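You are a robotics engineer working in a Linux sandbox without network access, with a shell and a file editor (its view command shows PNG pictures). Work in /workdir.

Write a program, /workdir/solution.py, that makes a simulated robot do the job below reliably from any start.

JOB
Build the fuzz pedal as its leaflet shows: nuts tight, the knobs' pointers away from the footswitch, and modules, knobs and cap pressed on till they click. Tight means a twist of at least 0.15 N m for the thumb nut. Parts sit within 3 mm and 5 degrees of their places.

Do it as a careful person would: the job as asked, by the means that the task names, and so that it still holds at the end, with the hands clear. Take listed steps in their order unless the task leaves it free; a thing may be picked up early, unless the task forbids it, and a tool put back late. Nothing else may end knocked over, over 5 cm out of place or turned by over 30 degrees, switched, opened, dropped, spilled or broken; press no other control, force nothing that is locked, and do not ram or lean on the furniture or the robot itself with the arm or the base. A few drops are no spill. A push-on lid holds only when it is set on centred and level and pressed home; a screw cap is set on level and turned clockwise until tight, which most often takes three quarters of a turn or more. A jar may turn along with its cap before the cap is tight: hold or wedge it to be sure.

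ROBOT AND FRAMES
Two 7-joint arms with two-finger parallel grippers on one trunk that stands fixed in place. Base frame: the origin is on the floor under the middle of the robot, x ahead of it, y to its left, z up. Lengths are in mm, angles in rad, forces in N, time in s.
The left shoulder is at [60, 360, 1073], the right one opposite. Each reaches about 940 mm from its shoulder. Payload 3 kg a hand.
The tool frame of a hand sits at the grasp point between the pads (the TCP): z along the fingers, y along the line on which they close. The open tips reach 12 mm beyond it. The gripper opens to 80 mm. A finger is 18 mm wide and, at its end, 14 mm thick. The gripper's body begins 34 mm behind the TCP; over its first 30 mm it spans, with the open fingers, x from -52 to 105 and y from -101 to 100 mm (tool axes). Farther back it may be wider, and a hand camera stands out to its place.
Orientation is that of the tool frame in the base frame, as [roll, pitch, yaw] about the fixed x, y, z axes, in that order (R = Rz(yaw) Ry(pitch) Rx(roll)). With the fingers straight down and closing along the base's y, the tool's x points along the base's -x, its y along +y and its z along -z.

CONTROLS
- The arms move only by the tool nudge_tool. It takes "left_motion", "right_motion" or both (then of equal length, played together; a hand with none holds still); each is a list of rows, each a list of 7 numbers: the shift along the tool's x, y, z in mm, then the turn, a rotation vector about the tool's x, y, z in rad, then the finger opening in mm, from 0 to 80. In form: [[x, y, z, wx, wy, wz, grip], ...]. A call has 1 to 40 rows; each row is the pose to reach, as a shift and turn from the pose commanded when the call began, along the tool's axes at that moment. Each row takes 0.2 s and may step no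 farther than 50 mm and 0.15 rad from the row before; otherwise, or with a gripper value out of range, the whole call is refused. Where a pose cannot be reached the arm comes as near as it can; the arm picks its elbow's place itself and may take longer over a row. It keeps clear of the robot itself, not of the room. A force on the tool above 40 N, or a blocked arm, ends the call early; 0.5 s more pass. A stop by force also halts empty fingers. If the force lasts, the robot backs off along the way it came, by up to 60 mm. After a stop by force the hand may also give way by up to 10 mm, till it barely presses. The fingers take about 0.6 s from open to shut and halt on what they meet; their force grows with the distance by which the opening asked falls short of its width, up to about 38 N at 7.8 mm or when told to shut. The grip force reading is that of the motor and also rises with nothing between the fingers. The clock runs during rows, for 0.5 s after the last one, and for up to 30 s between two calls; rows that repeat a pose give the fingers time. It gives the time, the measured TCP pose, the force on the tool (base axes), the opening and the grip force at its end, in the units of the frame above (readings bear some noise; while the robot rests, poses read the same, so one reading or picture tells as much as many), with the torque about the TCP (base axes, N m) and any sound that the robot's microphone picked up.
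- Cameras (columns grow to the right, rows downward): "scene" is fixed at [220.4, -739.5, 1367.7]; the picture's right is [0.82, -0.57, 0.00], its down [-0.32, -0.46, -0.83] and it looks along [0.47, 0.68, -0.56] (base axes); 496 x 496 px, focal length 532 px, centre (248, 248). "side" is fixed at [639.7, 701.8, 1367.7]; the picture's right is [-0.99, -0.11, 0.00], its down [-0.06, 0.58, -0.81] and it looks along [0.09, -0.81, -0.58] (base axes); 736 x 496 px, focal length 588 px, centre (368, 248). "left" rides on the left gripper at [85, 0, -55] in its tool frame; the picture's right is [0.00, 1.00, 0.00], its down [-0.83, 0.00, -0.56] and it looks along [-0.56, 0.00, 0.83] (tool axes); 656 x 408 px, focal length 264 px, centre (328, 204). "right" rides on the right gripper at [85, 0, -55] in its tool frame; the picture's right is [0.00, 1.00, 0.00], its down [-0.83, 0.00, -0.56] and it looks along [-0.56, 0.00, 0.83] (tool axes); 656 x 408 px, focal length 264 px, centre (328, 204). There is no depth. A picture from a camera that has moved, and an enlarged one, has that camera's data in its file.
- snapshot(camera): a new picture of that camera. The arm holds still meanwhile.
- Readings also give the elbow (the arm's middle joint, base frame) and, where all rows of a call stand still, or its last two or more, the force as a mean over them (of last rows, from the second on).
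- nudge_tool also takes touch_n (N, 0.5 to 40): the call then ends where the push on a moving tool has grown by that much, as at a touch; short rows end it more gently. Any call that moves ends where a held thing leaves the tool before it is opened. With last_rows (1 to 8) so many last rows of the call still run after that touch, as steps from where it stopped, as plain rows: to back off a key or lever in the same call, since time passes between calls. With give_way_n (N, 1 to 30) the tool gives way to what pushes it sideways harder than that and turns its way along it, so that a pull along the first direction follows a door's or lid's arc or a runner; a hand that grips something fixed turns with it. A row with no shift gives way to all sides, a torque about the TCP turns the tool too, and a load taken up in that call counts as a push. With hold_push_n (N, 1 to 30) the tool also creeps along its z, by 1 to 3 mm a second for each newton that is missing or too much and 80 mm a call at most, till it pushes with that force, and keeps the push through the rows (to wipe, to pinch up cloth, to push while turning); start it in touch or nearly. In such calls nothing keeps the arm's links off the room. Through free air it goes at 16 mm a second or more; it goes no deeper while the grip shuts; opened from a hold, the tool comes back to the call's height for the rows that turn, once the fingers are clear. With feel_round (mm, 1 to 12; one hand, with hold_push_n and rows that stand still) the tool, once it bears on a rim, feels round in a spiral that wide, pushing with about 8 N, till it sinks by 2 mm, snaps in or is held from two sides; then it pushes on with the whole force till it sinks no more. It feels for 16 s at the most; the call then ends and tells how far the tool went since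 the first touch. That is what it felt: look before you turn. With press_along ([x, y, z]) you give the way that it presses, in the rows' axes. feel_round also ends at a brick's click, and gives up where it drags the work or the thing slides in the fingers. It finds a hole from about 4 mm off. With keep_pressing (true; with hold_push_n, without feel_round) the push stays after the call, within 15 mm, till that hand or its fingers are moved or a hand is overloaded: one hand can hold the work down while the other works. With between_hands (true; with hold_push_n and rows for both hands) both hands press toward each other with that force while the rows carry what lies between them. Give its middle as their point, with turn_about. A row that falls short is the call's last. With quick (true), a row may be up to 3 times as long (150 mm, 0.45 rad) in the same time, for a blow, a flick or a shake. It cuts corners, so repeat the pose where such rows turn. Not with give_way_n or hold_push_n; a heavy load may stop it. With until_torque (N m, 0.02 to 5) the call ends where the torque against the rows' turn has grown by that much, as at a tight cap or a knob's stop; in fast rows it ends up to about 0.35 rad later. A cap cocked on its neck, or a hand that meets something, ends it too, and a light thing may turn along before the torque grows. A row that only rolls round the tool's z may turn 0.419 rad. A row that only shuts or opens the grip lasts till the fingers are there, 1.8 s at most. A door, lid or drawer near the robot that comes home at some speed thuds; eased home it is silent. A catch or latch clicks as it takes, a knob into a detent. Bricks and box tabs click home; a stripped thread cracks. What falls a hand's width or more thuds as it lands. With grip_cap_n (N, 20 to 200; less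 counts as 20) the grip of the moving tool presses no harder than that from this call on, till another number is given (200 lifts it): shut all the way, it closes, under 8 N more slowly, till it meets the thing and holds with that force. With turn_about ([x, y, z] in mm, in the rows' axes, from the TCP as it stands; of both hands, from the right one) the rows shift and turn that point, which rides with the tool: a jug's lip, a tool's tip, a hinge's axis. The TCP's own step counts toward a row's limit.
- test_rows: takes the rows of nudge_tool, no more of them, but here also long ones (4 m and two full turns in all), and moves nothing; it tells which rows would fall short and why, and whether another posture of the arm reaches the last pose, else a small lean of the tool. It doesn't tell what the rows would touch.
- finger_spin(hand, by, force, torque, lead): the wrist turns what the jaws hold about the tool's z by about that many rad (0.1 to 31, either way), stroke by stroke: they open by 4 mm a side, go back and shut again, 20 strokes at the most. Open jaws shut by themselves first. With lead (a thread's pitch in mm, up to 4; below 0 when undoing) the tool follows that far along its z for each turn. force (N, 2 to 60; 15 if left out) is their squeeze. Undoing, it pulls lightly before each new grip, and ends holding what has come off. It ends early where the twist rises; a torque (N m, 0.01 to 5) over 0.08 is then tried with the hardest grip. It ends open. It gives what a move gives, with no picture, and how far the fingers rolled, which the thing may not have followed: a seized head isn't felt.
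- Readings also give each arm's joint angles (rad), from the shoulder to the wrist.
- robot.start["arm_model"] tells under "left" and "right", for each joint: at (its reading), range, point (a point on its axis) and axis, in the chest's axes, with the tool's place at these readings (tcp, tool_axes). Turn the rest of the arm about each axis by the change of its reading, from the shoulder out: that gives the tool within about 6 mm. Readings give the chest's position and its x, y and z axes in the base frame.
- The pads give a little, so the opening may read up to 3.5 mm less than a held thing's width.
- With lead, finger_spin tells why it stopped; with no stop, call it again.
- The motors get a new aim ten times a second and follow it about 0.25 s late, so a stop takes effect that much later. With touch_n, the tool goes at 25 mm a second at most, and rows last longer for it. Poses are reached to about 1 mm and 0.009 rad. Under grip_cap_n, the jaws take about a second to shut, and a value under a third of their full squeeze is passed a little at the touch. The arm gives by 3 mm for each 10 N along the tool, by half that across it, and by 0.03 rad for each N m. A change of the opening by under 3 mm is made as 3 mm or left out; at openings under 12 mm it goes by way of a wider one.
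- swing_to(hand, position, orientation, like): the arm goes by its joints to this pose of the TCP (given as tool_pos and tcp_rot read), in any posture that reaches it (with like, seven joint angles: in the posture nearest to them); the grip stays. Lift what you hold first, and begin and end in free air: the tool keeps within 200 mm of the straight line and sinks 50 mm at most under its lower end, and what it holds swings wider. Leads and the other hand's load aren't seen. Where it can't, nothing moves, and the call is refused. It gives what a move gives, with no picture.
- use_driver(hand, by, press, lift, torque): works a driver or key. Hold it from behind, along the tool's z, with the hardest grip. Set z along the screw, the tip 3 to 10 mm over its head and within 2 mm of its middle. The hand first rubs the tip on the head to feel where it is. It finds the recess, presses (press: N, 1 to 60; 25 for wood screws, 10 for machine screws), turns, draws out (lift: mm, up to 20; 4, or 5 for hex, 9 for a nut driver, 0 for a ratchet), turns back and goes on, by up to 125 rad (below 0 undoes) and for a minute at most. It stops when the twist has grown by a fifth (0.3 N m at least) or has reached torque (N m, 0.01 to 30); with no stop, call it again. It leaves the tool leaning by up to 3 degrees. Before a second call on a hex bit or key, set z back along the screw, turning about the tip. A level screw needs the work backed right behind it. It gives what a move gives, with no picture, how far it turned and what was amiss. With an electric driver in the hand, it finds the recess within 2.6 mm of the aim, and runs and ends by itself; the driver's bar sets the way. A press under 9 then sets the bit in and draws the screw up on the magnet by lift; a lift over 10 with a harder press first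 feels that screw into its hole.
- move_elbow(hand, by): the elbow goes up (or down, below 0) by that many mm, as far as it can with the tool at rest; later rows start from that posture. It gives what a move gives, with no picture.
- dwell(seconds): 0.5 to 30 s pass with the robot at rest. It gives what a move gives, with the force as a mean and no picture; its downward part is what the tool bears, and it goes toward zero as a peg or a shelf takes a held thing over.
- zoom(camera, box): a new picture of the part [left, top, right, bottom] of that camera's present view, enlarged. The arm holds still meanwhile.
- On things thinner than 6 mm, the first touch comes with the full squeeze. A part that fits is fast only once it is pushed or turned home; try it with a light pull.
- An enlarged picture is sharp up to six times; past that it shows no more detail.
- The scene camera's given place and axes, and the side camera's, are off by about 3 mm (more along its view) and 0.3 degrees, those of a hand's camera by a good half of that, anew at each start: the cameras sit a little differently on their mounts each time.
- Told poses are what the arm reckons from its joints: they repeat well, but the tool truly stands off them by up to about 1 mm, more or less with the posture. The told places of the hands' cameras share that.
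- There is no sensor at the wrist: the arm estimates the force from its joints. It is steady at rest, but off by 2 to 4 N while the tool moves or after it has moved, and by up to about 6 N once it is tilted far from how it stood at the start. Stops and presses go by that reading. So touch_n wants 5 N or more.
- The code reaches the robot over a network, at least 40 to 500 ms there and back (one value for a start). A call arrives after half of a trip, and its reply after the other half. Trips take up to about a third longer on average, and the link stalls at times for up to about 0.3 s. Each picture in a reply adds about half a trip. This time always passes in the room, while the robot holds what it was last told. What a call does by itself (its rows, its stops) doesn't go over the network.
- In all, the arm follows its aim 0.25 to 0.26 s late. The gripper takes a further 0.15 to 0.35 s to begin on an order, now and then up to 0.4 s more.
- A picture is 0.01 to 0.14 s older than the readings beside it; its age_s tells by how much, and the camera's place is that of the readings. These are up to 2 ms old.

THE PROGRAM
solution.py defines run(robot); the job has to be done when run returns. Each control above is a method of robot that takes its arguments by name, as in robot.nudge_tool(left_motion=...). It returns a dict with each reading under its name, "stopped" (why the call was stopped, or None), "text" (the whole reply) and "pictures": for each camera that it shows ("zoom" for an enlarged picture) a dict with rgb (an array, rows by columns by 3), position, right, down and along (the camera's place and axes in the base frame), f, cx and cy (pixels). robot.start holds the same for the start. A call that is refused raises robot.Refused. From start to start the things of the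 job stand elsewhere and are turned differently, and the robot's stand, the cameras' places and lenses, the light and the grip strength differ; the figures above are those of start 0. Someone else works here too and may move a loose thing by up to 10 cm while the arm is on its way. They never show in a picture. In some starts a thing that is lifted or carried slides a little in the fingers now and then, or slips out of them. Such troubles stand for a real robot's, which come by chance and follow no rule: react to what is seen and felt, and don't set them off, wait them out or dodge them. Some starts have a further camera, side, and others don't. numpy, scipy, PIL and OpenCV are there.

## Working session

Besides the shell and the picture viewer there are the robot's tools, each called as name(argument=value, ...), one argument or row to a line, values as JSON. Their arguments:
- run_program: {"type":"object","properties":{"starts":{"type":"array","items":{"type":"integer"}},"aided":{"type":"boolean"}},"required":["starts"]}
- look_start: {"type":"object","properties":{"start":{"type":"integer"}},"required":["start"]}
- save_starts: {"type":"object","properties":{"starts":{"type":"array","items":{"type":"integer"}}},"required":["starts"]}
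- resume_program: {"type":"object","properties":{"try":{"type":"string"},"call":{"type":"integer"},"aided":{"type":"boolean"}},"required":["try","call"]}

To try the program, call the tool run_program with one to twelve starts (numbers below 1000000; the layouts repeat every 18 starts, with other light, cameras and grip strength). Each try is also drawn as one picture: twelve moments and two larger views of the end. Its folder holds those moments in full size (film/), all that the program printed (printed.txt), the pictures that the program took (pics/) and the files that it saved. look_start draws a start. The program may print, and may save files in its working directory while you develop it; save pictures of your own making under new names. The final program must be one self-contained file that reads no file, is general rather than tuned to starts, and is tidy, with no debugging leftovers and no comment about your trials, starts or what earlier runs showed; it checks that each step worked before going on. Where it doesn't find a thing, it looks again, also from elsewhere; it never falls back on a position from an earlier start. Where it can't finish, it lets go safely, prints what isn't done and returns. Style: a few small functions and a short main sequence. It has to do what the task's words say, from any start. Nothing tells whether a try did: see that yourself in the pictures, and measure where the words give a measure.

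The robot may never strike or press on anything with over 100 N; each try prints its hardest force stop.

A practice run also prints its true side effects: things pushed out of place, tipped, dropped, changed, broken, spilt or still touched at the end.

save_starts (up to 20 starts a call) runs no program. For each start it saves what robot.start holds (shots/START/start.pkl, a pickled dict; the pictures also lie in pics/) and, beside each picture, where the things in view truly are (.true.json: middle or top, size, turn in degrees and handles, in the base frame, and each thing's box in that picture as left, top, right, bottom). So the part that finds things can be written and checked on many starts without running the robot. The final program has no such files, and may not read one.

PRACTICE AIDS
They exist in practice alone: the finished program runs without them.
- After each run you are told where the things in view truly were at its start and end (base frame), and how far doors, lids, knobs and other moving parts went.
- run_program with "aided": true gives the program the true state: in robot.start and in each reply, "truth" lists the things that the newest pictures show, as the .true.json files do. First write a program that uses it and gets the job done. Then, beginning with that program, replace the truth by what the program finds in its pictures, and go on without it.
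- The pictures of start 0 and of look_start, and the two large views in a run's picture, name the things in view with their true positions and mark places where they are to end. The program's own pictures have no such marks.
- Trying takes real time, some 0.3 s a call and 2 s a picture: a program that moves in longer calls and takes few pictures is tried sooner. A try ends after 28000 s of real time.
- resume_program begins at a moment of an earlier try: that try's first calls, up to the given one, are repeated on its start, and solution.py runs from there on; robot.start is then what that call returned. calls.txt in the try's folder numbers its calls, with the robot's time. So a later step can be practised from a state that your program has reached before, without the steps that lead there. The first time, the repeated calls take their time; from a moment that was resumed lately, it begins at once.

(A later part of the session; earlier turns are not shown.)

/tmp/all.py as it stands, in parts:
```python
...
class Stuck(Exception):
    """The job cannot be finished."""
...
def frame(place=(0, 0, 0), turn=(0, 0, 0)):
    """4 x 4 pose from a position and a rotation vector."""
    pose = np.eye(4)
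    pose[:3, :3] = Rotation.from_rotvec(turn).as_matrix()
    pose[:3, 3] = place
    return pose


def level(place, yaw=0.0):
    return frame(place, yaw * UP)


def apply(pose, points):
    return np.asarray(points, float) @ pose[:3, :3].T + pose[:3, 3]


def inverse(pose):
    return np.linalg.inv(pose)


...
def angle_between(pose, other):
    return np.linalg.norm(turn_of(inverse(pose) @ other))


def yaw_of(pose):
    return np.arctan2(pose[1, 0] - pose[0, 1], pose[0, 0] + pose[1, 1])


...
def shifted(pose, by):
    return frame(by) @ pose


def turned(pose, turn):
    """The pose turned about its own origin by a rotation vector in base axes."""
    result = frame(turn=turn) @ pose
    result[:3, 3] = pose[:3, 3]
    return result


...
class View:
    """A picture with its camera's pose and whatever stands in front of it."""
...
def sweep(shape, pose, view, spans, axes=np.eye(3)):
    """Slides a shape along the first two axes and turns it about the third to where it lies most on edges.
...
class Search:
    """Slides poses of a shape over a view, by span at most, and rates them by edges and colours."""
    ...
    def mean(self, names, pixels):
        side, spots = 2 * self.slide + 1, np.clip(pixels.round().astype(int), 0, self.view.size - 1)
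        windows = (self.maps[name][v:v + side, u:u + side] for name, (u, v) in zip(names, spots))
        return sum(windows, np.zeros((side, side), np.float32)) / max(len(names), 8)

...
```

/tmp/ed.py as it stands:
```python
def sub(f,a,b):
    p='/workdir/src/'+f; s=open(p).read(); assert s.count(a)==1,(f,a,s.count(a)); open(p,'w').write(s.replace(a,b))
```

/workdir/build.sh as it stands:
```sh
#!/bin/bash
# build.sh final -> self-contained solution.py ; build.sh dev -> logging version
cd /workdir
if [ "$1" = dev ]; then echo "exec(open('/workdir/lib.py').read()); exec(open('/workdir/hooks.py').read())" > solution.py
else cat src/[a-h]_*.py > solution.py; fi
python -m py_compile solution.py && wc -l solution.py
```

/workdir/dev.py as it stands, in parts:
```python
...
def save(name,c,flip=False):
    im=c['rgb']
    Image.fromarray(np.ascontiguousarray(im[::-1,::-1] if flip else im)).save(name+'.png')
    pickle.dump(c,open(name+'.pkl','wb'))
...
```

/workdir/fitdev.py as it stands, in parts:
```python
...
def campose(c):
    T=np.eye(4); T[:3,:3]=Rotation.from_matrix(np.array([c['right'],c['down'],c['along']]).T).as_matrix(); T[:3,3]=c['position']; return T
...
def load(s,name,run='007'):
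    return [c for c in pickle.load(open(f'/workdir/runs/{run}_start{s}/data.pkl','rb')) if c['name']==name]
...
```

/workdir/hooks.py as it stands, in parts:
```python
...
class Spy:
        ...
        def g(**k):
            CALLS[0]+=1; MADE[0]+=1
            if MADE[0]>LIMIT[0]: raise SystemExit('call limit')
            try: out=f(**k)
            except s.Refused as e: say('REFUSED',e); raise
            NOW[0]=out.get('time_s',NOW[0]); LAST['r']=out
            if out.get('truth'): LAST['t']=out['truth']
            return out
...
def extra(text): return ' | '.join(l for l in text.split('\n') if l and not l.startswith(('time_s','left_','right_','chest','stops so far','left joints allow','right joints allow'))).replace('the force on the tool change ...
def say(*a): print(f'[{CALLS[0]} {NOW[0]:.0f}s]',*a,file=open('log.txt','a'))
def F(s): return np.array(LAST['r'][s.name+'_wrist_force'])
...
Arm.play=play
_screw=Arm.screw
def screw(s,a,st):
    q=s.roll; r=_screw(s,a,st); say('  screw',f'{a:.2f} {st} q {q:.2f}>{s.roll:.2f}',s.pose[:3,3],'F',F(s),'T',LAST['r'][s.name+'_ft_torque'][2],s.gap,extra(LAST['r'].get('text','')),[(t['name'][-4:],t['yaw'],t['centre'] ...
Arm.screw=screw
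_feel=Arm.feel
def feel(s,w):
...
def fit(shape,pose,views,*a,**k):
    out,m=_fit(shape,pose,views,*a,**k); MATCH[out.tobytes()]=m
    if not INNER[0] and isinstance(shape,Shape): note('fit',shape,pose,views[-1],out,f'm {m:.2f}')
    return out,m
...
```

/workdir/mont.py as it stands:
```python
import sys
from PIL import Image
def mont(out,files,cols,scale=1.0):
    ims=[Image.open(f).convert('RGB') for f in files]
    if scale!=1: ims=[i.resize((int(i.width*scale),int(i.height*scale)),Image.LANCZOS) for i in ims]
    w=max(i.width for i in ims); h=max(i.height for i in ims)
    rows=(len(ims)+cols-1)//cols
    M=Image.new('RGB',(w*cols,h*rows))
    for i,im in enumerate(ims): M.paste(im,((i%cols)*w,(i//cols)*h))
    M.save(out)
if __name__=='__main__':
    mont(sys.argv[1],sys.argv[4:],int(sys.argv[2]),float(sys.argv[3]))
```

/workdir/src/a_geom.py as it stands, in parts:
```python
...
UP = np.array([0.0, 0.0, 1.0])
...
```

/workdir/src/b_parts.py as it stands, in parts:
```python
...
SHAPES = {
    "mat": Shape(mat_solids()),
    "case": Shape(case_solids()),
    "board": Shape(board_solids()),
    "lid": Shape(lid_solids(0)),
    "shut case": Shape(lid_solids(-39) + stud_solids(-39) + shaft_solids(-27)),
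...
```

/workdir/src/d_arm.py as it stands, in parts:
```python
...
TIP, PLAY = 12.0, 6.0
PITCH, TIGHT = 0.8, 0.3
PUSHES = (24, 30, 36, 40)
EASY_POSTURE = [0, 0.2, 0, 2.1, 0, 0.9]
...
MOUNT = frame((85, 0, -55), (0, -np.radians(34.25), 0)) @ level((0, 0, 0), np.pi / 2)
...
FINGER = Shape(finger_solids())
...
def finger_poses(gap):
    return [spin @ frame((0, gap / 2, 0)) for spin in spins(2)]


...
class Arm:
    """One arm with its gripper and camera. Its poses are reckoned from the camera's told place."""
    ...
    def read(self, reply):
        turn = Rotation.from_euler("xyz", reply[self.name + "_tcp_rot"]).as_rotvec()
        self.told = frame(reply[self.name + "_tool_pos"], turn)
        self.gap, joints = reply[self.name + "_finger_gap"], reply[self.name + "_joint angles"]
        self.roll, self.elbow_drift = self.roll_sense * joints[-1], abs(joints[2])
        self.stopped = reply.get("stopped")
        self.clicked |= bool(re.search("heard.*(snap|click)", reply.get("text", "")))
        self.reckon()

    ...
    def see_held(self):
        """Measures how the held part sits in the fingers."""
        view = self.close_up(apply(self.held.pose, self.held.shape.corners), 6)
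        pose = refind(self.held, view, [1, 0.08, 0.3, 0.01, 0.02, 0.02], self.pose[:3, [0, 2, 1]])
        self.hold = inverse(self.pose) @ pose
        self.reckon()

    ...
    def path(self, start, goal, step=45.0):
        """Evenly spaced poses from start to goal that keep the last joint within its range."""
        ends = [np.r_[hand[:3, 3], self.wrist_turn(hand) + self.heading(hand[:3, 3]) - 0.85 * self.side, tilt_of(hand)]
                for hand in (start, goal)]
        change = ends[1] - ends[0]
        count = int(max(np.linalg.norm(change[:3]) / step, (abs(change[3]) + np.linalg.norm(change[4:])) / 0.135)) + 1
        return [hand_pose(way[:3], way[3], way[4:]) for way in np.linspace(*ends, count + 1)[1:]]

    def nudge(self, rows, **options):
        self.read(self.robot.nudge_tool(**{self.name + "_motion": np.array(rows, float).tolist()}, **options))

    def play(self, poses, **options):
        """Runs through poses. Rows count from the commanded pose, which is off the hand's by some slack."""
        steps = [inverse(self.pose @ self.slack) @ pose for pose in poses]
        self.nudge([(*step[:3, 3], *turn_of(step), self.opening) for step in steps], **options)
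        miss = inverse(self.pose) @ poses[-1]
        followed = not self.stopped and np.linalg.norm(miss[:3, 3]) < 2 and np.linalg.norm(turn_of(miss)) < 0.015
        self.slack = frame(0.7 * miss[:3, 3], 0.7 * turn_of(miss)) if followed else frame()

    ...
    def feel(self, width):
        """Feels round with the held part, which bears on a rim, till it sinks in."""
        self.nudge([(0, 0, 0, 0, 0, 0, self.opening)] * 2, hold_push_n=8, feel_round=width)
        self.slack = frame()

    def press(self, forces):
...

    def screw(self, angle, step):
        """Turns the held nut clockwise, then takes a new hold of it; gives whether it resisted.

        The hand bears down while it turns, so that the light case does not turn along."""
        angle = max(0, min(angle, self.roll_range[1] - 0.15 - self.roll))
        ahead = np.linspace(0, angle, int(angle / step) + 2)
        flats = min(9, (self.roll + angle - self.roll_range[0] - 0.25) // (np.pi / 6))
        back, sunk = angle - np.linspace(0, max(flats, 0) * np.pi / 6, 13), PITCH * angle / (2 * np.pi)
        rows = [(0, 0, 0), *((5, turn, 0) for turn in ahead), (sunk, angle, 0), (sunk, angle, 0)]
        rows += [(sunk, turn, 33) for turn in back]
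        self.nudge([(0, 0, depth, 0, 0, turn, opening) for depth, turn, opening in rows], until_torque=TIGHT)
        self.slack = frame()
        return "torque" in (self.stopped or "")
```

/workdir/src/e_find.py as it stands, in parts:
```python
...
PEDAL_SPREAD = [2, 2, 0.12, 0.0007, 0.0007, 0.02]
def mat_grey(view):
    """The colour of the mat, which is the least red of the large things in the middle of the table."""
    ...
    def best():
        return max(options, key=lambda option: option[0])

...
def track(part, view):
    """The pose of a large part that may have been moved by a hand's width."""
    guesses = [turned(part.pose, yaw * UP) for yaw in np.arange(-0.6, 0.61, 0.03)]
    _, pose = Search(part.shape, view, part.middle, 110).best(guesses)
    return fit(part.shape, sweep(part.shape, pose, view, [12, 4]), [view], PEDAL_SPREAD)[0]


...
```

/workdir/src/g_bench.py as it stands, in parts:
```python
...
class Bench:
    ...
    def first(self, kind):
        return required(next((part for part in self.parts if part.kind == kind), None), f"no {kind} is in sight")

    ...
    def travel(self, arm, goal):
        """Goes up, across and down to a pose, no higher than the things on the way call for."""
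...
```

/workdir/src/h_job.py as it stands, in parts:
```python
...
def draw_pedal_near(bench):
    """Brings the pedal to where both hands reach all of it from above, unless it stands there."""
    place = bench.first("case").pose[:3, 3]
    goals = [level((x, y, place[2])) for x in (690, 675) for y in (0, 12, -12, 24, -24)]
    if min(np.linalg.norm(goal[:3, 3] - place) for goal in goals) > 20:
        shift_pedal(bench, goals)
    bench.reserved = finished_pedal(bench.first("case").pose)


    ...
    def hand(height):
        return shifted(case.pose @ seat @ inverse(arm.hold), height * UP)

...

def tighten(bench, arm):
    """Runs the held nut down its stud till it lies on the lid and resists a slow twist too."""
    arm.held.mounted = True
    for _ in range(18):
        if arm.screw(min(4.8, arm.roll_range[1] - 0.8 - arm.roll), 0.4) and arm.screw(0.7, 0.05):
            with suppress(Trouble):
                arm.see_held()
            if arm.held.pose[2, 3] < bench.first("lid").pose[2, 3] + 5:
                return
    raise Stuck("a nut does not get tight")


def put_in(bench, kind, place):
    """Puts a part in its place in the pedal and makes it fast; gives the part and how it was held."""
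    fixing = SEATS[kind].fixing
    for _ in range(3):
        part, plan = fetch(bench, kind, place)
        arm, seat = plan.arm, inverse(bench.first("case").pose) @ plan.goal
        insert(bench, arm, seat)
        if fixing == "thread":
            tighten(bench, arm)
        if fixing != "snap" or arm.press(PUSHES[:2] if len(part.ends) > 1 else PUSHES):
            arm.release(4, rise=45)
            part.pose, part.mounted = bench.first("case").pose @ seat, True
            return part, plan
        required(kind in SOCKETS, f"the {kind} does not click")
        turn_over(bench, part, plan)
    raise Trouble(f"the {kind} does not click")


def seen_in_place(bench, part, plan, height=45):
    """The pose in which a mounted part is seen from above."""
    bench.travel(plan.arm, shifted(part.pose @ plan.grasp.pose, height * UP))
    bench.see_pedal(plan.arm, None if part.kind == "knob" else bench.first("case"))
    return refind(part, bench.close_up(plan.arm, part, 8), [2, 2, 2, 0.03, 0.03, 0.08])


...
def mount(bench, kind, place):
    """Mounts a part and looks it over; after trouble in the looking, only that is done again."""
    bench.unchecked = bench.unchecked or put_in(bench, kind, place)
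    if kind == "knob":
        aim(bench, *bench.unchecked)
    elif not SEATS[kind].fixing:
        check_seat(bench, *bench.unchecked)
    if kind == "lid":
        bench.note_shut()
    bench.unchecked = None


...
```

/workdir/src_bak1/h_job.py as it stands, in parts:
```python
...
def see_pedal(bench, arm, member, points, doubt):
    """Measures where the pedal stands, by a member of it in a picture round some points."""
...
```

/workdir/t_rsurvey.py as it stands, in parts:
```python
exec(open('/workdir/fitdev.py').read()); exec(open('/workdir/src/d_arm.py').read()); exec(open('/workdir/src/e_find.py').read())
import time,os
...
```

```bash
cd /workdir && grep -h -B1 "TOOK.* w 24.2" runs/0[45]*/log.txt | grep -o " g 0.0 [0-9.]*" | sort | uniq -c; grep -h "screw" runs/0[345]*/log.txt | grep stopped | sed -E 's/.*screw [0-9.]+ ([0-9.]+) .* T [-0-9.]+ ([0-9.]+) .*/\1 \2/' | sort | uniq -c | tr '\n' ';'; echo; grep -h "screw 0.70 0.05" runs/0[345]*/log.txt | awk '/stopped/{s++} !/stopped/{n++} END{print s,n}'; python mont.py v/a.jpg 2 1 runs/050_start76/pics/{357,375}_zoom.png; grep -n "357\|375" runs/052_start76/log.txt | head -3; grep "refind nut" runs/052_start76/log.txt | cut -c1-200
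```

```text
      5  g 0.0 22.1
      6  g 0.0 22.2
      3  g 0.0 22.4
      1  g 0.0 22.5
      4  g 0.0 22.6
      2  g 0.0 22.8
      2  g 0.0 23.0
      4  g 0.0 23.1
      3  g 0.0 23.2
      1  g 0.0 23.7
      2  g 0.0 23.8
      2  g 0.0 23.9
      4  g 0.0 24.0
      2 0.05 22.0;      3 0.05 22.2;     11 0.05 22.3;     27 0.05 22.4;     24 0.05 22.5;      2 0.05 22.6;      2 0.05 23.0;      1 0.05 23.2;      1 0.05 23.4;      1 0.05 23.7;      2 0.4 22.0;      3 0.4 22.2;      8 0.4 22.3;     40 0.4 22.4;     33 0.4 22.5;      4 0.4 22.6;      2 0.4 23.0;      1 0.4 23.1;      6 0.4 23.4;      1 0.4 23.6;      1 0.4 23.7;     11 0.4 23.8;      2 0.4 23.9;      2 0.4 24.0;
74 38
[277 541s]   refind nut m 0.78/2 [734.87 270.66 748.05] yaw 10.9 lean 0.1 d [0.25 0.53 0.02] [-0.3  0.   0.1] | T [-0.1  0.7 -0.5] yaw -154 tilt 0
[280 546s]   refind nut m 0.79/2 [692.43  85.97 816.87] yaw -0.7 lean 0.3 d [-0.03 -0.   -0.01] [-0.1  0.2 -0. ] | T [-0.5  0.9  0.4] yaw -166 tilt 0
[284 550s]   refind nut m 0.79/2 [692.14  86.96 812.26] yaw -0.7 lean 0.3 d [ 0.01  0.   -0.01] [-0. -0. -0.] | T [ 0.2  0.9 -0.2] yaw -166 tilt 0
[301 643s]   refind nut m 0.80/2 [693.21  88.11 790.21] yaw -69.4 lean 0.2 d [-0.13  0.48  1.21] [ 0.1 -0.1 -0.8] | T [ 0.2  0.1 -0.3] yaw -180 tilt 0
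[312 659s]   refind nut m 0.80/2 [816.51 179.95 747.55] yaw 14.7 lean 0.1 d [ 0.52 -0.36  0.03] [-0.1  0.2  0.4] | T [ 0.5 -0.  -1. ] yaw -30 tilt 0
[315 664s]   refind nut m 0.82/2 [691.41 -34.25 817.99] yaw -0.6 lean 0.4 d [ 0.02  0.01 -0.01] [ 0.2 -0.1 -0.2] | T [ 0.4  0.7 -0.5] yaw -45 tilt 0
[319 669s]   refind nut m 0.80/2 [690.99 -31.86 813.47] yaw -0.9 lean 0.1 d [-0.   -0.01 -0.01] [ 0.  -0.   0.1] | T [-0.   0.1 -0. ] yaw -46 tilt 0
[338 774s]   refind nut m 0.80/2 [690.7  -34.69 791.13] yaw 93.6 lean 0.5 d [-1.57 -0.03  1.6 ] [ 0.  -0.1  1.1] | T [-0.2  0.3  0.6] yaw -65 tilt 0
```

View /workdir/v/a.jpg

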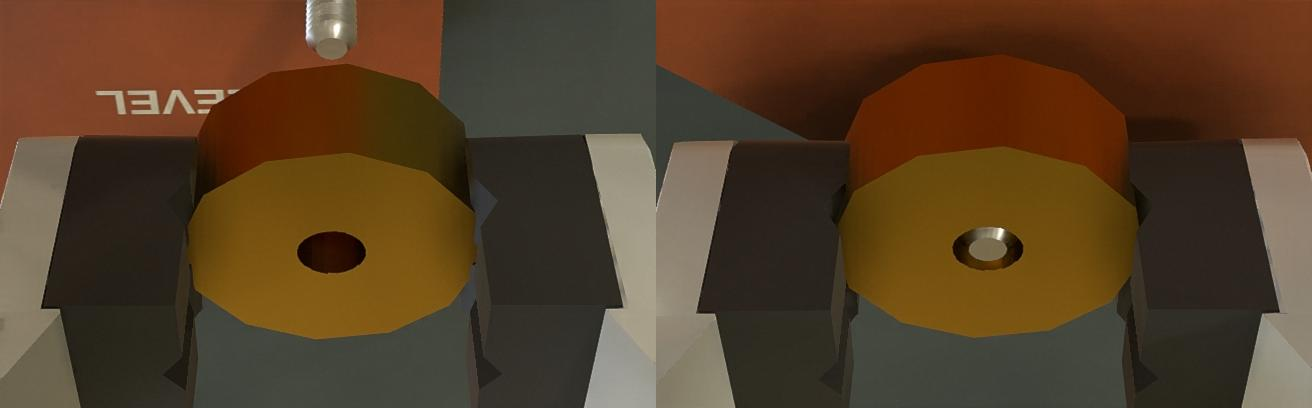

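```bash
cd /workdir && cat > exp.py <<'E'
def run(robot):
    last=[robot.start]; data=[]
    def nutof(r): return [x for x in r['truth'] if x['name']=='thumb nut' and x['centre'][2]>790][0]
    def ang(r):
        lid=[x['yaw'] for x in r['truth'] if x['name']=='pedal lid'][0]; nut=nutof(r)['yaw']
        return (181-(nut-lid)+180)%360-180,lid,nut
    def go(rows,xy=(0,0),**k):
        last[0]=r=robot.nudge_tool(left_motion=[[*xy,d,0,0,t,g] for d,t,g in rows],**k)
        if rows[-1][2]==0 and r['left_finger_gap']<20 or 'force' in (r['stopped'] or ''): say('ABORT',extra(r['text']),r['left_finger_gap']); go([(0,0,33)]*2); raise SystemExit
        return r
    def lift():
        r=go([(0,0,33)]*2); go([(r['left_tool_pos'][2]-807.6,0,33)]*3); return go([(0,0,0)]*2)
    r=go([(0,0,0)]*2)
    for p in range(6):
        push=(8,12)[p%2]
        r=lift(); t0=r['time_s']; r=go([(0,t,0) for t in np.linspace(0,-np.radians(ang(r)[0]+50),12)],hold_push_n=push); say('loosened',ang(r),r['time_s']-t0,r['left_tool_pos'],r['left_wrist_force'],r['left_finger_gap'],extra(r['text']))
        s=f'curve {push}'; t0=r['time_s']
        for i in range(20):
            r=go([(0,0.04,0),(0,0.08,0)],hold_push_n=push); a,lid,_=ang(r); s+=f' {a:.0f}:{r["left_ft_torque"][2]:.2f}/{r["left_wrist_force"][2]:.0f}'
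            data.append((p,a,r['left_ft_torque'][2]))
            if a>=22 or r['left_finger_gap']>23.2 and a>5: break
        say(s,'lid',lid,'gap',r['left_finger_gap'],r['left_tool_pos'],(r['time_s']-t0)/(i+1),extra(r['text'])); np.save('curve.npy',data)
    go([(0,0,33)]*2)
E
```

```text
(no output)
```

resume_program(
  try="052_start76",
  call=301,
  aided=true,
)

```text
start 76: the program ran to its end; ended at 776 s after 99 calls; force stops 0; side effects: none; picture: runs/058_start76/film.png
truly, at the start (base frame, mm): nine volt battery middle [663.0, 370.0, 757.0], turned -69.0 degrees; circuit board middle [889.0, 325.0, 777.0], turned 168.0 degrees; pedal lid middle [820.0, -181.0, 767.0], turned -176.0 degrees; red clipping module middle [643.0, -52.0, 754.0], turned 169.0 degrees; yellow clipping module middle [658.0, -134.0, 754.0], turned -37.0 degrees; thumb nut middle [735.0, 270.0, 754.0], turned 115.0 degrees; thumb nut middle [816.0, 180.0, 754.0], turned -120.0 degrees; pedal knob middle [782.0, -69.0, 756.0], turned 160.0 degrees; pedal knob middle [724.0, -74.0, 756.0], turned 162.0 degrees; pedal knob middle [739.0, -283.0, 756.0], turned 15.0 degrees; footswitch cap middle [615.0, 62.0, 754.0], turned 93.0 degrees; pedal board middle [753.0, 36.0, 748.0], turned -90.0 degrees; pedal case middle [808.0, 36.0, 776.0], turned -90.0 degrees
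truly, at the end (base frame, mm): circuit board middle [617.0, 68.0, 782.0], turned -162.0 degrees; pedal lid middle [618.0, 69.0, 798.0], turned -162.0 degrees; thumb nut middle [675.0, 86.0, 797.0], turned 2.0 degrees; thumb nut middle [817.0, 179.0, 754.0], turned -120.0 degrees; pedal knob middle [782.0, -69.0, 756.0], turned 160.0 degrees; pedal knob middle [724.0, -74.0, 756.0], turned 162.0 degrees; pedal knob middle [739.0, -283.0, 756.0], turned 15.0 degrees; footswitch cap middle [594.0, 137.0, 754.0], turned 4.0 degrees; pedal case middle [617.0, 69.0, 776.0], turned -162.0 degrees; pedal board middle [754.0, 35.0, 748.0], turned -90.0 degrees; pedal leaflet middle [1094.0, -37.0, 873.0], turned -98.0 degrees
```

```bash
cd /workdir && cut -c8-500 runs/058_start76/log.txt
```

```text
loosened (-49.0, -91.0, 139.0) 3.199999999999932 [694.1, 88.4, 807.5] [-2.5, 2.4, 6.3] 22.4 
curve 8 -44:-0.07/9 -40:-0.13/9 -36:-0.10/9 -31:-0.07/6 -26:0.01/9 -22:0.01/8 -17:0.07/7 -13:0.04/8 -9:-0.05/9 -5:0.08/8 -1:0.28/8 3:0.42/8 7:0.34/10 12:0.27/7 16:0.39/11 18:0.56/8 19:0.24/7 19:0.17/9 lid -92.0 gap 23.8 [693.6, 86.9, 806.2] 1.1555555555555594 
loosened (-27.0, -84.0, 124.0) 3.199999999999932 [693.7, 87.8, 803.0] [-3.4, 1.6, 10.2] 22.4 
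curve 12 -24:0.11/11 -20:0.26/12 -17:0.26/13 -14:0.25/10 -10:0.12/14 -5:0.15/13 -2:0.36/13 2:0.43/10 3:0.55/14 4:0.45/8 6:0.60/10 8:0.87/12 9:0.52/12 11:0.48/12 12:0.37/13 14:0.56/11 15:0.26/11 19:0.50/13 20:0.66/11 20:0.53/10 lid -120.0 gap 23.1 [693.3, 84.9, 802.6] 1.1650000000000034 
loosened (-38.0, -116.0, 103.0) 3.2000000000000455 [693.0, 89.2, 803.0] [-7.7, 5.0, 6.2] 22.4 
curve 8 -34:-0.04/8 -29:-0.19/10 -25:0.08/8 -22:0.05/12 -18:0.08/8 -14:0.28/6 -10:0.23/7 -6:0.17/9 -3:0.33/7 -1:0.42/7 1:0.22/8 2:0.48/9 3:0.30/7 4:0.20/9 4:0.52/9 5:0.49/8 6:0.23/8 6:0.45/7 11:0.55/9 14:0.49/10 lid -151.0 gap 22.8 [691.8, 84.2, 802.6] 1.180000000000001 
loosened (-41.0, -147.0, 75.0) 3.2000000000000455 [691.8, 90.3, 803.1] [-13.1, 8.2, 11.9] 22.4 
curve 12 -37:0.01/4 -33:-0.03/13 -29:0.14/10 -25:0.12/1 -21:0.27/10 -18:0.29/15 -14:0.17/13 -11:0.32/14 -9:0.31/11 -5:0.19/12 -1:0.28/12 3:0.46/13 7:0.45/14 8:0.52/11 11:0.38/12 13:0.58/13 15:0.35/12 18:0.42/13 19:0.56/11 19:0.66/13 lid -166.0 gap 23.1 [690.6, 80.8, 802.4] 1.1600000000000024 
ABORT  0.0
```

```bash
cd /workdir && rm -f exp.py && python - <<'E'
exec(open('/tmp/ed.py').read())
s=open('src/d_arm.py').read()
i=s.index('    def screw(self, angle, step):')
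s=s[:i]+'''    def screw(self):
        """Turns the held nut clockwise as far as the wrist allows; gives whether it resisted.

        The hand bears down while it turns, so that the light case does not turn along."""
        turns = np.linspace(0, np.clip(self.roll_range[1] - 1.0 - self.roll, 0, 4.7), 13)
        depths = PITCH * turns / (2 * np.pi)
        rows = [(0, 0), *zip(depths + BEARING, turns), *[(depths[-1], turns[-1])] * 2]
        self.work(rows, until_torque=TIGHT)
        return "torque" in (self.stopped or "")

    def twist(self, idle):
        """Turns the held nut on in small steps; gives whether the twist, less the idle reading, got tight."""
        aim, felt = self.pose[2, 3] - BEARING, []
        self.work([(BEARING, 0)])
        while len(felt) < 3 or len(felt) < 14 and 0.05 < np.mean(felt[-3:]) < TIGHT:
            self.work([(0, 0.035), (0, 0.07)])
            felt.append(self.torque - idle)
        self.work([(aim - self.pose[2, 3], 0)])
        return np.mean(felt[-3:]) >= TIGHT

    def turn_back(self, height):
        """Lets go of the nut and turns back by a whole number of its corners, with the hand at a height."""
        corners = np.clip((self.roll - self.roll_range[0] - 0.25) // (np.pi / 6), 0, 9)
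        depth = self.pose[2, 3] - height
        self.work([(0, 0), *((depth, -turn) for turn in np.linspace(0, corners * np.pi / 6, 13))], 33)
'''
open('src/d_arm.py','w').write(s)
sub('d_arm.py','PITCH, TIGHT = 0.8, 0.3\n','PITCH, TIGHT, BEARING = 0.8, 0.3, 5.0\n')
sub('d_arm.py','''        self.stopped = reply.get("stopped")
''','''        self.stopped, self.torque = reply.get("stopped"), reply[self.name + "_ft_torque"][2]
''')
sub('d_arm.py','''    def play(self, poses, **options):''','''    def work(self, rows, opening=0, **options):
        """Runs through rows of a depth along the fingers and a turn about them."""
        self.nudge([(0, 0, depth, 0, 0, turn, opening) for depth, turn in rows], **options)
        self.slack = frame()

    def play(self, poses, **options):''')
sub('d_arm.py','''        self.nudge([(0, 0, 0, 0, 0, 0, self.opening)] * 2, hold_push_n=8, feel_round=width)
        self.slack = frame()
''','''        self.work([(0, 0)] * 2, hold_push_n=8, feel_round=width)
''')
s=open('src/h_job.py').read()
i=s.index('def tighten('); j=s.index('def put_in(')
s=s[:i]+'''def tighten(bench, arm):
    """Runs the held nut down its stud till it is felt to be tight and is seen to lie on the lid."""
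    nut, idle, height = arm.held, [arm.torque], arm.pose[2, 3]
    nut.mounted, lid_top = True, bench.first("lid").pose[2, 3] + 3
    lowest = height - nut.pose[2, 3] + lid_top
    for _ in range(30):
        roll = arm.roll
        if arm.screw() and arm.twist(np.mean(idle)):
            with suppress(Trouble):
                arm.see_held()
            if nut.pose[2, 3] < lid_top + 2:
                return
        height = max(lowest, height - PITCH * (arm.roll - roll) / (2 * np.pi))
        arm.turn_back(height)
        idle.append(arm.torque)
    raise Stuck("a nut does not get tight")


'''+s[j:]
open('src/h_job.py','w').write(s)
sub('h_job.py','''    place = bench.first("case").pose[:3, 3]
    goals = [level((x, y, place[2])) for x in (690, 675) for y in (0, 12, -12, 24, -24)]
    if min(np.linalg.norm(goal[:3, 3] - place) for goal in goals) > 20:
''','''    pose = bench.first("case").pose
    goals = [level((x, y, pose[2, 3])) for x in (690, 675) for y in (0, 12, -12, 24, -24)]
    if min(np.linalg.norm((goal - pose)[:3, 3]) for goal in goals) > 20 or abs(yaw_of(pose)) > 0.3:
''')
sub('h_job.py','''        aim(bench, *bench.unchecked)
''','''        aim(bench, *bench.unchecked)
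    elif kind == "nut":
        look_over(bench, *bench.unchecked)
''')
sub('h_job.py','''def seen_in_place(bench, part, plan, height=45):
    """The pose in which a mounted part is seen from above."""
    bench.travel(plan.arm, shifted(part.pose @ plan.grasp.pose, height * UP))
    bench.see_pedal(plan.arm, None if part.kind == "knob" else bench.first("case"))
''','''def look_over(bench, part, plan, height=45):
    """Brings the hand over a mounted part and measures where the pedal stands."""
    bench.travel(plan.arm, shifted(part.pose @ plan.grasp.pose, height * UP))
    bench.see_pedal(plan.arm, bench.first("case") if part.kind == "lid" else None)


def seen_in_place(bench, part, plan, height=45):
    """The pose in which a mounted part is seen from above."""
    look_over(bench, part, plan, height)
''')
sub('e_find.py','''    """The pose of a large part that may have been moved by a hand's width."""
    guesses = [turned(part.pose, yaw * UP) for yaw in np.arange(-0.6, 0.61, 0.03)]
    _, pose = Search(part.shape, view, part.middle, 110).best(guesses)
    return fit(part.shape, sweep(part.shape, pose, view, [12, 4]), [view], PEDAL_SPREAD)[0]
''','''    """The pose of a large part that may have been moved by a hand's width or, less likely, swung round."""
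    search, options = Search(part.shape, view, part.middle, 125), []
    for yaws in np.split(np.linspace(-np.pi / 4, 7 * np.pi / 4, 160), 4):
        rating, pose = search.best(turned(part.pose, yaw * UP) for yaw in yaws)
        pose, match = fit(part.shape, sweep(part.shape, pose, view, [12, 4]), [view], PEDAL_SPREAD)
        options.append((rating + match - 0.02 * angle_between(pose, part.pose), pose))
    return max(options, key=lambda option: option[0])[1]
''')
h=open('hooks.py').read()
i=h.index('_screw=Arm.screw'); j=h.index('_feel=Arm.feel')
h=h[:i]+'''_work=Arm.work
def work(s,rows,opening=0,**k):
    q=s.roll; _work(s,rows,opening,**k); T=LAST['r'].get('truth') or []
    lid=[t['yaw'] for t in T if t['name']=='pedal lid']; nut=[t for t in T if t['name']=='thumb nut' and np.linalg.norm(np.array(t['centre'])-s.pose[:3,3])<25]
    say('  work',len(rows),f'd {rows[-1][0]:.1f} t {rows[-1][1]:.2f} q {q:.2f}>{s.roll:.2f}',s.pose[:3,3].round(1),'F',F(s),'T',s.torque,s.gap,'STOP'+extra(LAST['r'].get('text',''))[10:70] if s.stopped else '',(lid[0],(nut[0]['yaw']-lid[0])%360,nut[0]['centre'][2]) if lid and nut else '')
Arm.work=work
_twist=Arm.twist
def twist(s,idle):
    r=_twist(s,idle); say('  TWIST',round(idle,2),r); return r
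Arm.twist=twist
'''+h[j:]
open('hooks.py','w').write(h)
E
grep -n "self.twist\|\.twist" src/*.py
```

```text
src/d_arm.py:78:        self.offset, self.twist, self.slack = np.zeros(3), np.zeros(3), frame()
src/d_arm.py:93:        self.pose = shifted(turned(self.told, self.twist), self.offset)
src/d_arm.py:105:        self.offset, self.twist = pose[:3, 3] - self.told[:3, 3], turn_of(pose @ inverse(self.told))
src/h_job.py:118:        if arm.screw() and arm.twist(np.mean(idle)):
```

```bash
cd /workdir && sed -i 's/def twist(self, idle)/def wind_up(self, idle)/' src/d_arm.py && sed -i 's/arm.twist(np.mean/arm.wind_up(np.mean/' src/h_job.py && sed -i 's/^_twist=Arm.twist/_twist=Arm.wind_up/; s/^Arm.twist=twist/Arm.wind_up=twist/' hooks.py && cat > t_track.py <<'E'
exec(open('/workdir/fitdev.py').read()); exec(open('/workdir/src/d_arm.py').read()); exec(open('/workdir/src/e_find.py').read())
import time,os
from multiprocessing import Pool
def view_from(fs,i):
    J=[json.load(open(g)) for g in fs[i:i+5]]; I=[np.array(Image.open(g[:-4]+'png').convert('RGB')) for g in fs[i:i+5]]
    boxes = [(left, top, left + 246, top + 153) for top in (27, 180) for left in (82, 328)]
    ev=[t*(I[0][b:d,a:c].mean((0,1))/t.mean((0,1))) for t,(a,b,c,d) in zip(I[1:],boxes)]
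    rgb=np.vstack([np.hstack(ev[:2]),np.hstack(ev[2:])]).clip(0,255).astype(np.uint8); c=J[1]; T=campose(c); hand=T@inverse(MOUNT)
    v=View(rgb,c['f'],(c['cx']-.5,c['cy']-.5),T,None,[(FINGER,hand@p) for p in finger_poses(80)]); v.grey=mat_grey(v); return v
def one(job):
    run,fs,i=job; cv2.setNumThreads(1); v=view_from(fs,i); line=f'{run} {os.path.basename(fs[i])[:5]}'; res=[]
    for name,z in (('case',748),('shut case',787)):
        shape=SHAPES[name]; p0=level((690,0,z)); search=Search(shape,v,apply(p0,shape.middle),125); o=[]; t0=time.time()
        for yaws in np.split(np.linspace(-np.pi / 4, 7 * np.pi / 4, 160), 4):
            rating, pose = search.best(turned(p0, yaw * UP) for yaw in yaws)
            pose, match = fit(shape, sweep(shape, pose, v, [12, 4]), [v], PEDAL_SPREAD); o.append((rating+match,match,pose))
        res.append((max(x[0] for x in o),name,o,time.time()-t0))
    _,name,o,dt=max(res,key=lambda r:r[0]); b=max(o,key=lambda x:x[0])
    return line+f' {name:9} '+' '.join(f'{x[0]:.2f}/{x[1]:.2f}' for x in o)+f' {b[2][:2,3].round()} {np.degrees(yaw_of(b[2])):.0f} {dt:.0f}s'
if __name__=='__main__':
    jobs=[]
    for d in sorted(glob.glob('runs/042_*')+glob.glob('runs/050_*')):
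        fs=[f for f in sorted(glob.glob(d+'/pics/*.json')) if 'true' not in f and not os.path.basename(f).startswith('000')]
        jobs+=[(d[5:],fs,i) for i,f in enumerate(fs) if f.endswith(('left.json','right.json'))][2:]
    for l in Pool(2).imap(one,jobs): print(l,flush=True)
E
time python t_track.py
```

```text
042_start54 045_r case      1.77/0.63 1.07/0.16 1.43/0.32 1.05/0.16 [ 809. -116.] -0 7s
042_start54 053_l case      1.89/0.82 1.02/0.15 1.42/0.44 1.16/0.26 [ 808. -115.] -0 4s
042_start57 049_l case      2.03/0.83 1.07/0.14 1.46/0.36 1.10/0.16 [809.  33.] -0 7s
042_start57 056_r case      2.01/0.86 1.06/0.16 1.28/0.21 1.04/0.14 [808.  39.] 0 5s
042_start57 150_l case      2.11/0.79 1.12/0.21 1.53/0.34 1.06/0.19 [690.  13.] 0 6s
042_start57 157_r case      2.06/0.78 1.03/0.17 1.50/0.31 1.04/0.19 [689.  19.] 0 6s
042_start57 408_r shut case 2.00/0.66 1.16/0.18 1.58/0.32 1.19/0.19 [686.  19.] 0 4s
042_start57 414_l shut case 1.97/0.64 1.19/0.23 1.59/0.35 1.18/0.20 [687.  14.] 0 4s
042_start58 032_r case      1.86/0.73 1.08/0.18 1.36/0.27 1.06/0.16 [807.  34.] 0 6s
042_start58 039_l case      2.12/0.88 1.05/0.11 1.53/0.40 1.05/0.12 [810.  34.] 0 6s
042_start58 110_r case      1.84/0.71 1.09/0.21 1.36/0.30 1.06/0.17 [807.  34.] 0 5s
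042_start58 117_l case      2.07/0.89 1.03/0.13 1.51/0.39 1.13/0.23 [810.  35.] 0 6s
042_start58 203_l case      2.11/0.81 1.15/0.24 1.54/0.35 1.02/0.15 [690.  25.] -1 6s
042_start58 209_r case      1.96/0.69 1.05/0.18 1.49/0.32 1.07/0.21 [689.  25.] -1 6s
042_start60 351_l shut case 1.98/0.67 1.23/0.23 1.58/0.34 1.25/0.23 [688.   1.] -1 4s
042_start60 357_r shut case 1.90/0.60 1.18/0.19 1.51/0.30 1.23/0.22 [689.   5.] -2 4s
042_start61 528_l shut case 1.92/0.60 1.16/0.14 1.49/0.27 1.26/0.22 [691.   8.] -4 4s
042_start61 534_r shut case 1.74/0.50 1.14/0.12 1.48/0.32 1.19/0.13 [689.   9.] -4 5s
042_start63 526_l shut case 1.68/0.39 1.15/0.15 1.45/0.25 1.18/0.20 [685.  -1.] 4 5s
042_start63 533_r shut case 1.70/0.47 1.17/0.17 1.47/0.33 1.24/0.22 [686.  -6.] 5 5s
050_start66 395_l shut case 1.97/0.65 1.16/0.18 1.60/0.37 1.22/0.22 [688.  11.] -1 5s
050_start66 402_r shut case 2.03/0.72 1.13/0.15 1.57/0.35 1.29/0.26 [689.  10.] -1 4s
050_start66 482_r shut case 1.84/0.62 1.20/0.19 1.49/0.32 1.29/0.25 [687.   8.] -4 4s
050_start66 488_l shut case 1.86/0.55 1.14/0.13 1.57/0.36 1.25/0.22 [686.  10.] -3 4s
050_start67 043_l case      2.05/0.82 1.03/0.11 1.46/0.31 1.05/0.13 [809. -17.] 0 6s
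050_start67 051_r case      2.05/0.84 1.07/0.15 1.54/0.42 1.06/0.15 [807. -14.] -0 7s
050_start72 035_r case      1.99/0.86 1.08/0.16 1.48/0.38 1.04/0.13 [ 808. -113.] -0 6s
050_start72 042_l case      1.87/0.80 1.07/0.19 1.46/0.45 1.17/0.25 [ 805. -118.] -0 4s
050_start72 197_l case      1.91/0.68 1.21/0.29 1.63/0.40 1.21/0.27 [685.  20.] -1 6s
050_start72 204_r case      1.82/0.60 1.14/0.20 1.66/0.47 1.15/0.23 [688.  24.] -1 6s
050_start73 113_l case      2.07/0.78 1.20/0.31 1.49/0.35 1.11/0.23 [690.  -1.] -0 6s
050_start73 120_r case      2.07/0.76 1.04/0.15 1.59/0.41 1.02/0.15 [690.   1.] -1 6s
050_start74 033_l case      2.12/0.88 1.06/0.12 1.51/0.36 1.08/0.15 [810. -13.] 0 6s
050_start74 040_r case      1.98/0.75 1.08/0.19 1.42/0.30 1.04/0.13 [808. -15.] -0 7s
050_start74 272_l case      1.86/0.64 1.10/0.22 1.60/0.38 1.16/0.24 [683.  -2.] 0 6s
050_start74 278_r case      1.74/0.53 1.18/0.27 1.53/0.34 1.12/0.22 [682.  -3.] 0 6s
050_start75 109_l case      2.21/0.88 1.07/0.17 1.47/0.31 1.06/0.19 [688.   1.] 0 6s
050_start75 115_r case      2.14/0.86 1.05/0.19 1.48/0.31 1.05/0.16 [691.   1.] 0 6s
050_start75 386_r shut case 2.05/0.72 1.16/0.18 1.56/0.31 1.16/0.16 [682.   2.] -2 5s
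050_start75 392_l shut case 2.08/0.73 1.11/0.14 1.62/0.38 1.13/0.15 [679.   2.] -2 5s
050_start75 415_r shut case 2.01/0.68 1.15/0.17 1.58/0.32 1.16/0.16 [682.   1.] -2 4s
050_start75 421_l shut case 2.07/0.73 1.14/0.17 1.61/0.38 1.17/0.16 [679.   1.] -2 4s
050_start75 463_r shut case 2.04/0.71 1.14/0.16 1.56/0.31 1.18/0.18 [682.   2.] -2 4s
050_start75 469_l shut case 2.08/0.73 1.13/0.17 1.61/0.37 1.16/0.19 [679.   2.] -2 4s
050_start76 185_l case      1.79/0.57 1.13/0.23 1.57/0.36 1.15/0.22 [689.  28.] -0 6s
050_start76 191_r case      1.81/0.61 1.20/0.29 1.66/0.46 1.18/0.26 [692.  24.] -1 6s
050_start76 403_l shut case 1.15/0.17 1.40/0.37 1.16/0.18 1.83/0.71 [631.  89.] -91 4s
050_start76 409_r shut case 1.28/0.31 1.42/0.38 1.22/0.24 1.72/0.64 [635.  85.] -92 3s
050_start76 439_r shut case 1.17/0.21 1.43/0.39 1.22/0.24 1.67/0.62 [635.  86.] -91 3s
050_start76 445_l shut case 1.15/0.18 1.47/0.38 1.16/0.18 1.93/0.73 [631.  89.] -91 4s
050_start76 457_l shut case 1.15/0.17 1.43/0.38 1.14/0.16 1.88/0.73 [631.  89.] -91 4s
050_start76 463_r shut case 1.21/0.26 1.34/0.30 1.24/0.26 1.66/0.60 [634.  86.] -91 3s
050_start76 475_l shut case 1.15/0.17 1.45/0.36 1.16/0.18 1.92/0.74 [631.  89.] -91 4s
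050_start76 481_r shut case 1.19/0.23 1.32/0.27 1.27/0.28 1.64/0.58 [634.  86.] -91 3s
050_start76 492_l shut case 1.14/0.16 1.43/0.38 1.16/0.18 1.90/0.73 [631.  89.] -91 4s
050_start76 499_r shut case 1.22/0.26 1.33/0.28 1.26/0.27 1.66/0.61 [634.  86.] -91 3s
real	4m45.555s
user	9m10.922s
sys	0m9.281s
```

```bash
cd /workdir && sed -i 's/rating + match - 0.02 \* angle_between/rating + match - 0.04 * angle_between/' src/e_find.py && echo 1100 > limit.txt && ./build.sh dev
```

```text
1 solution.py
```

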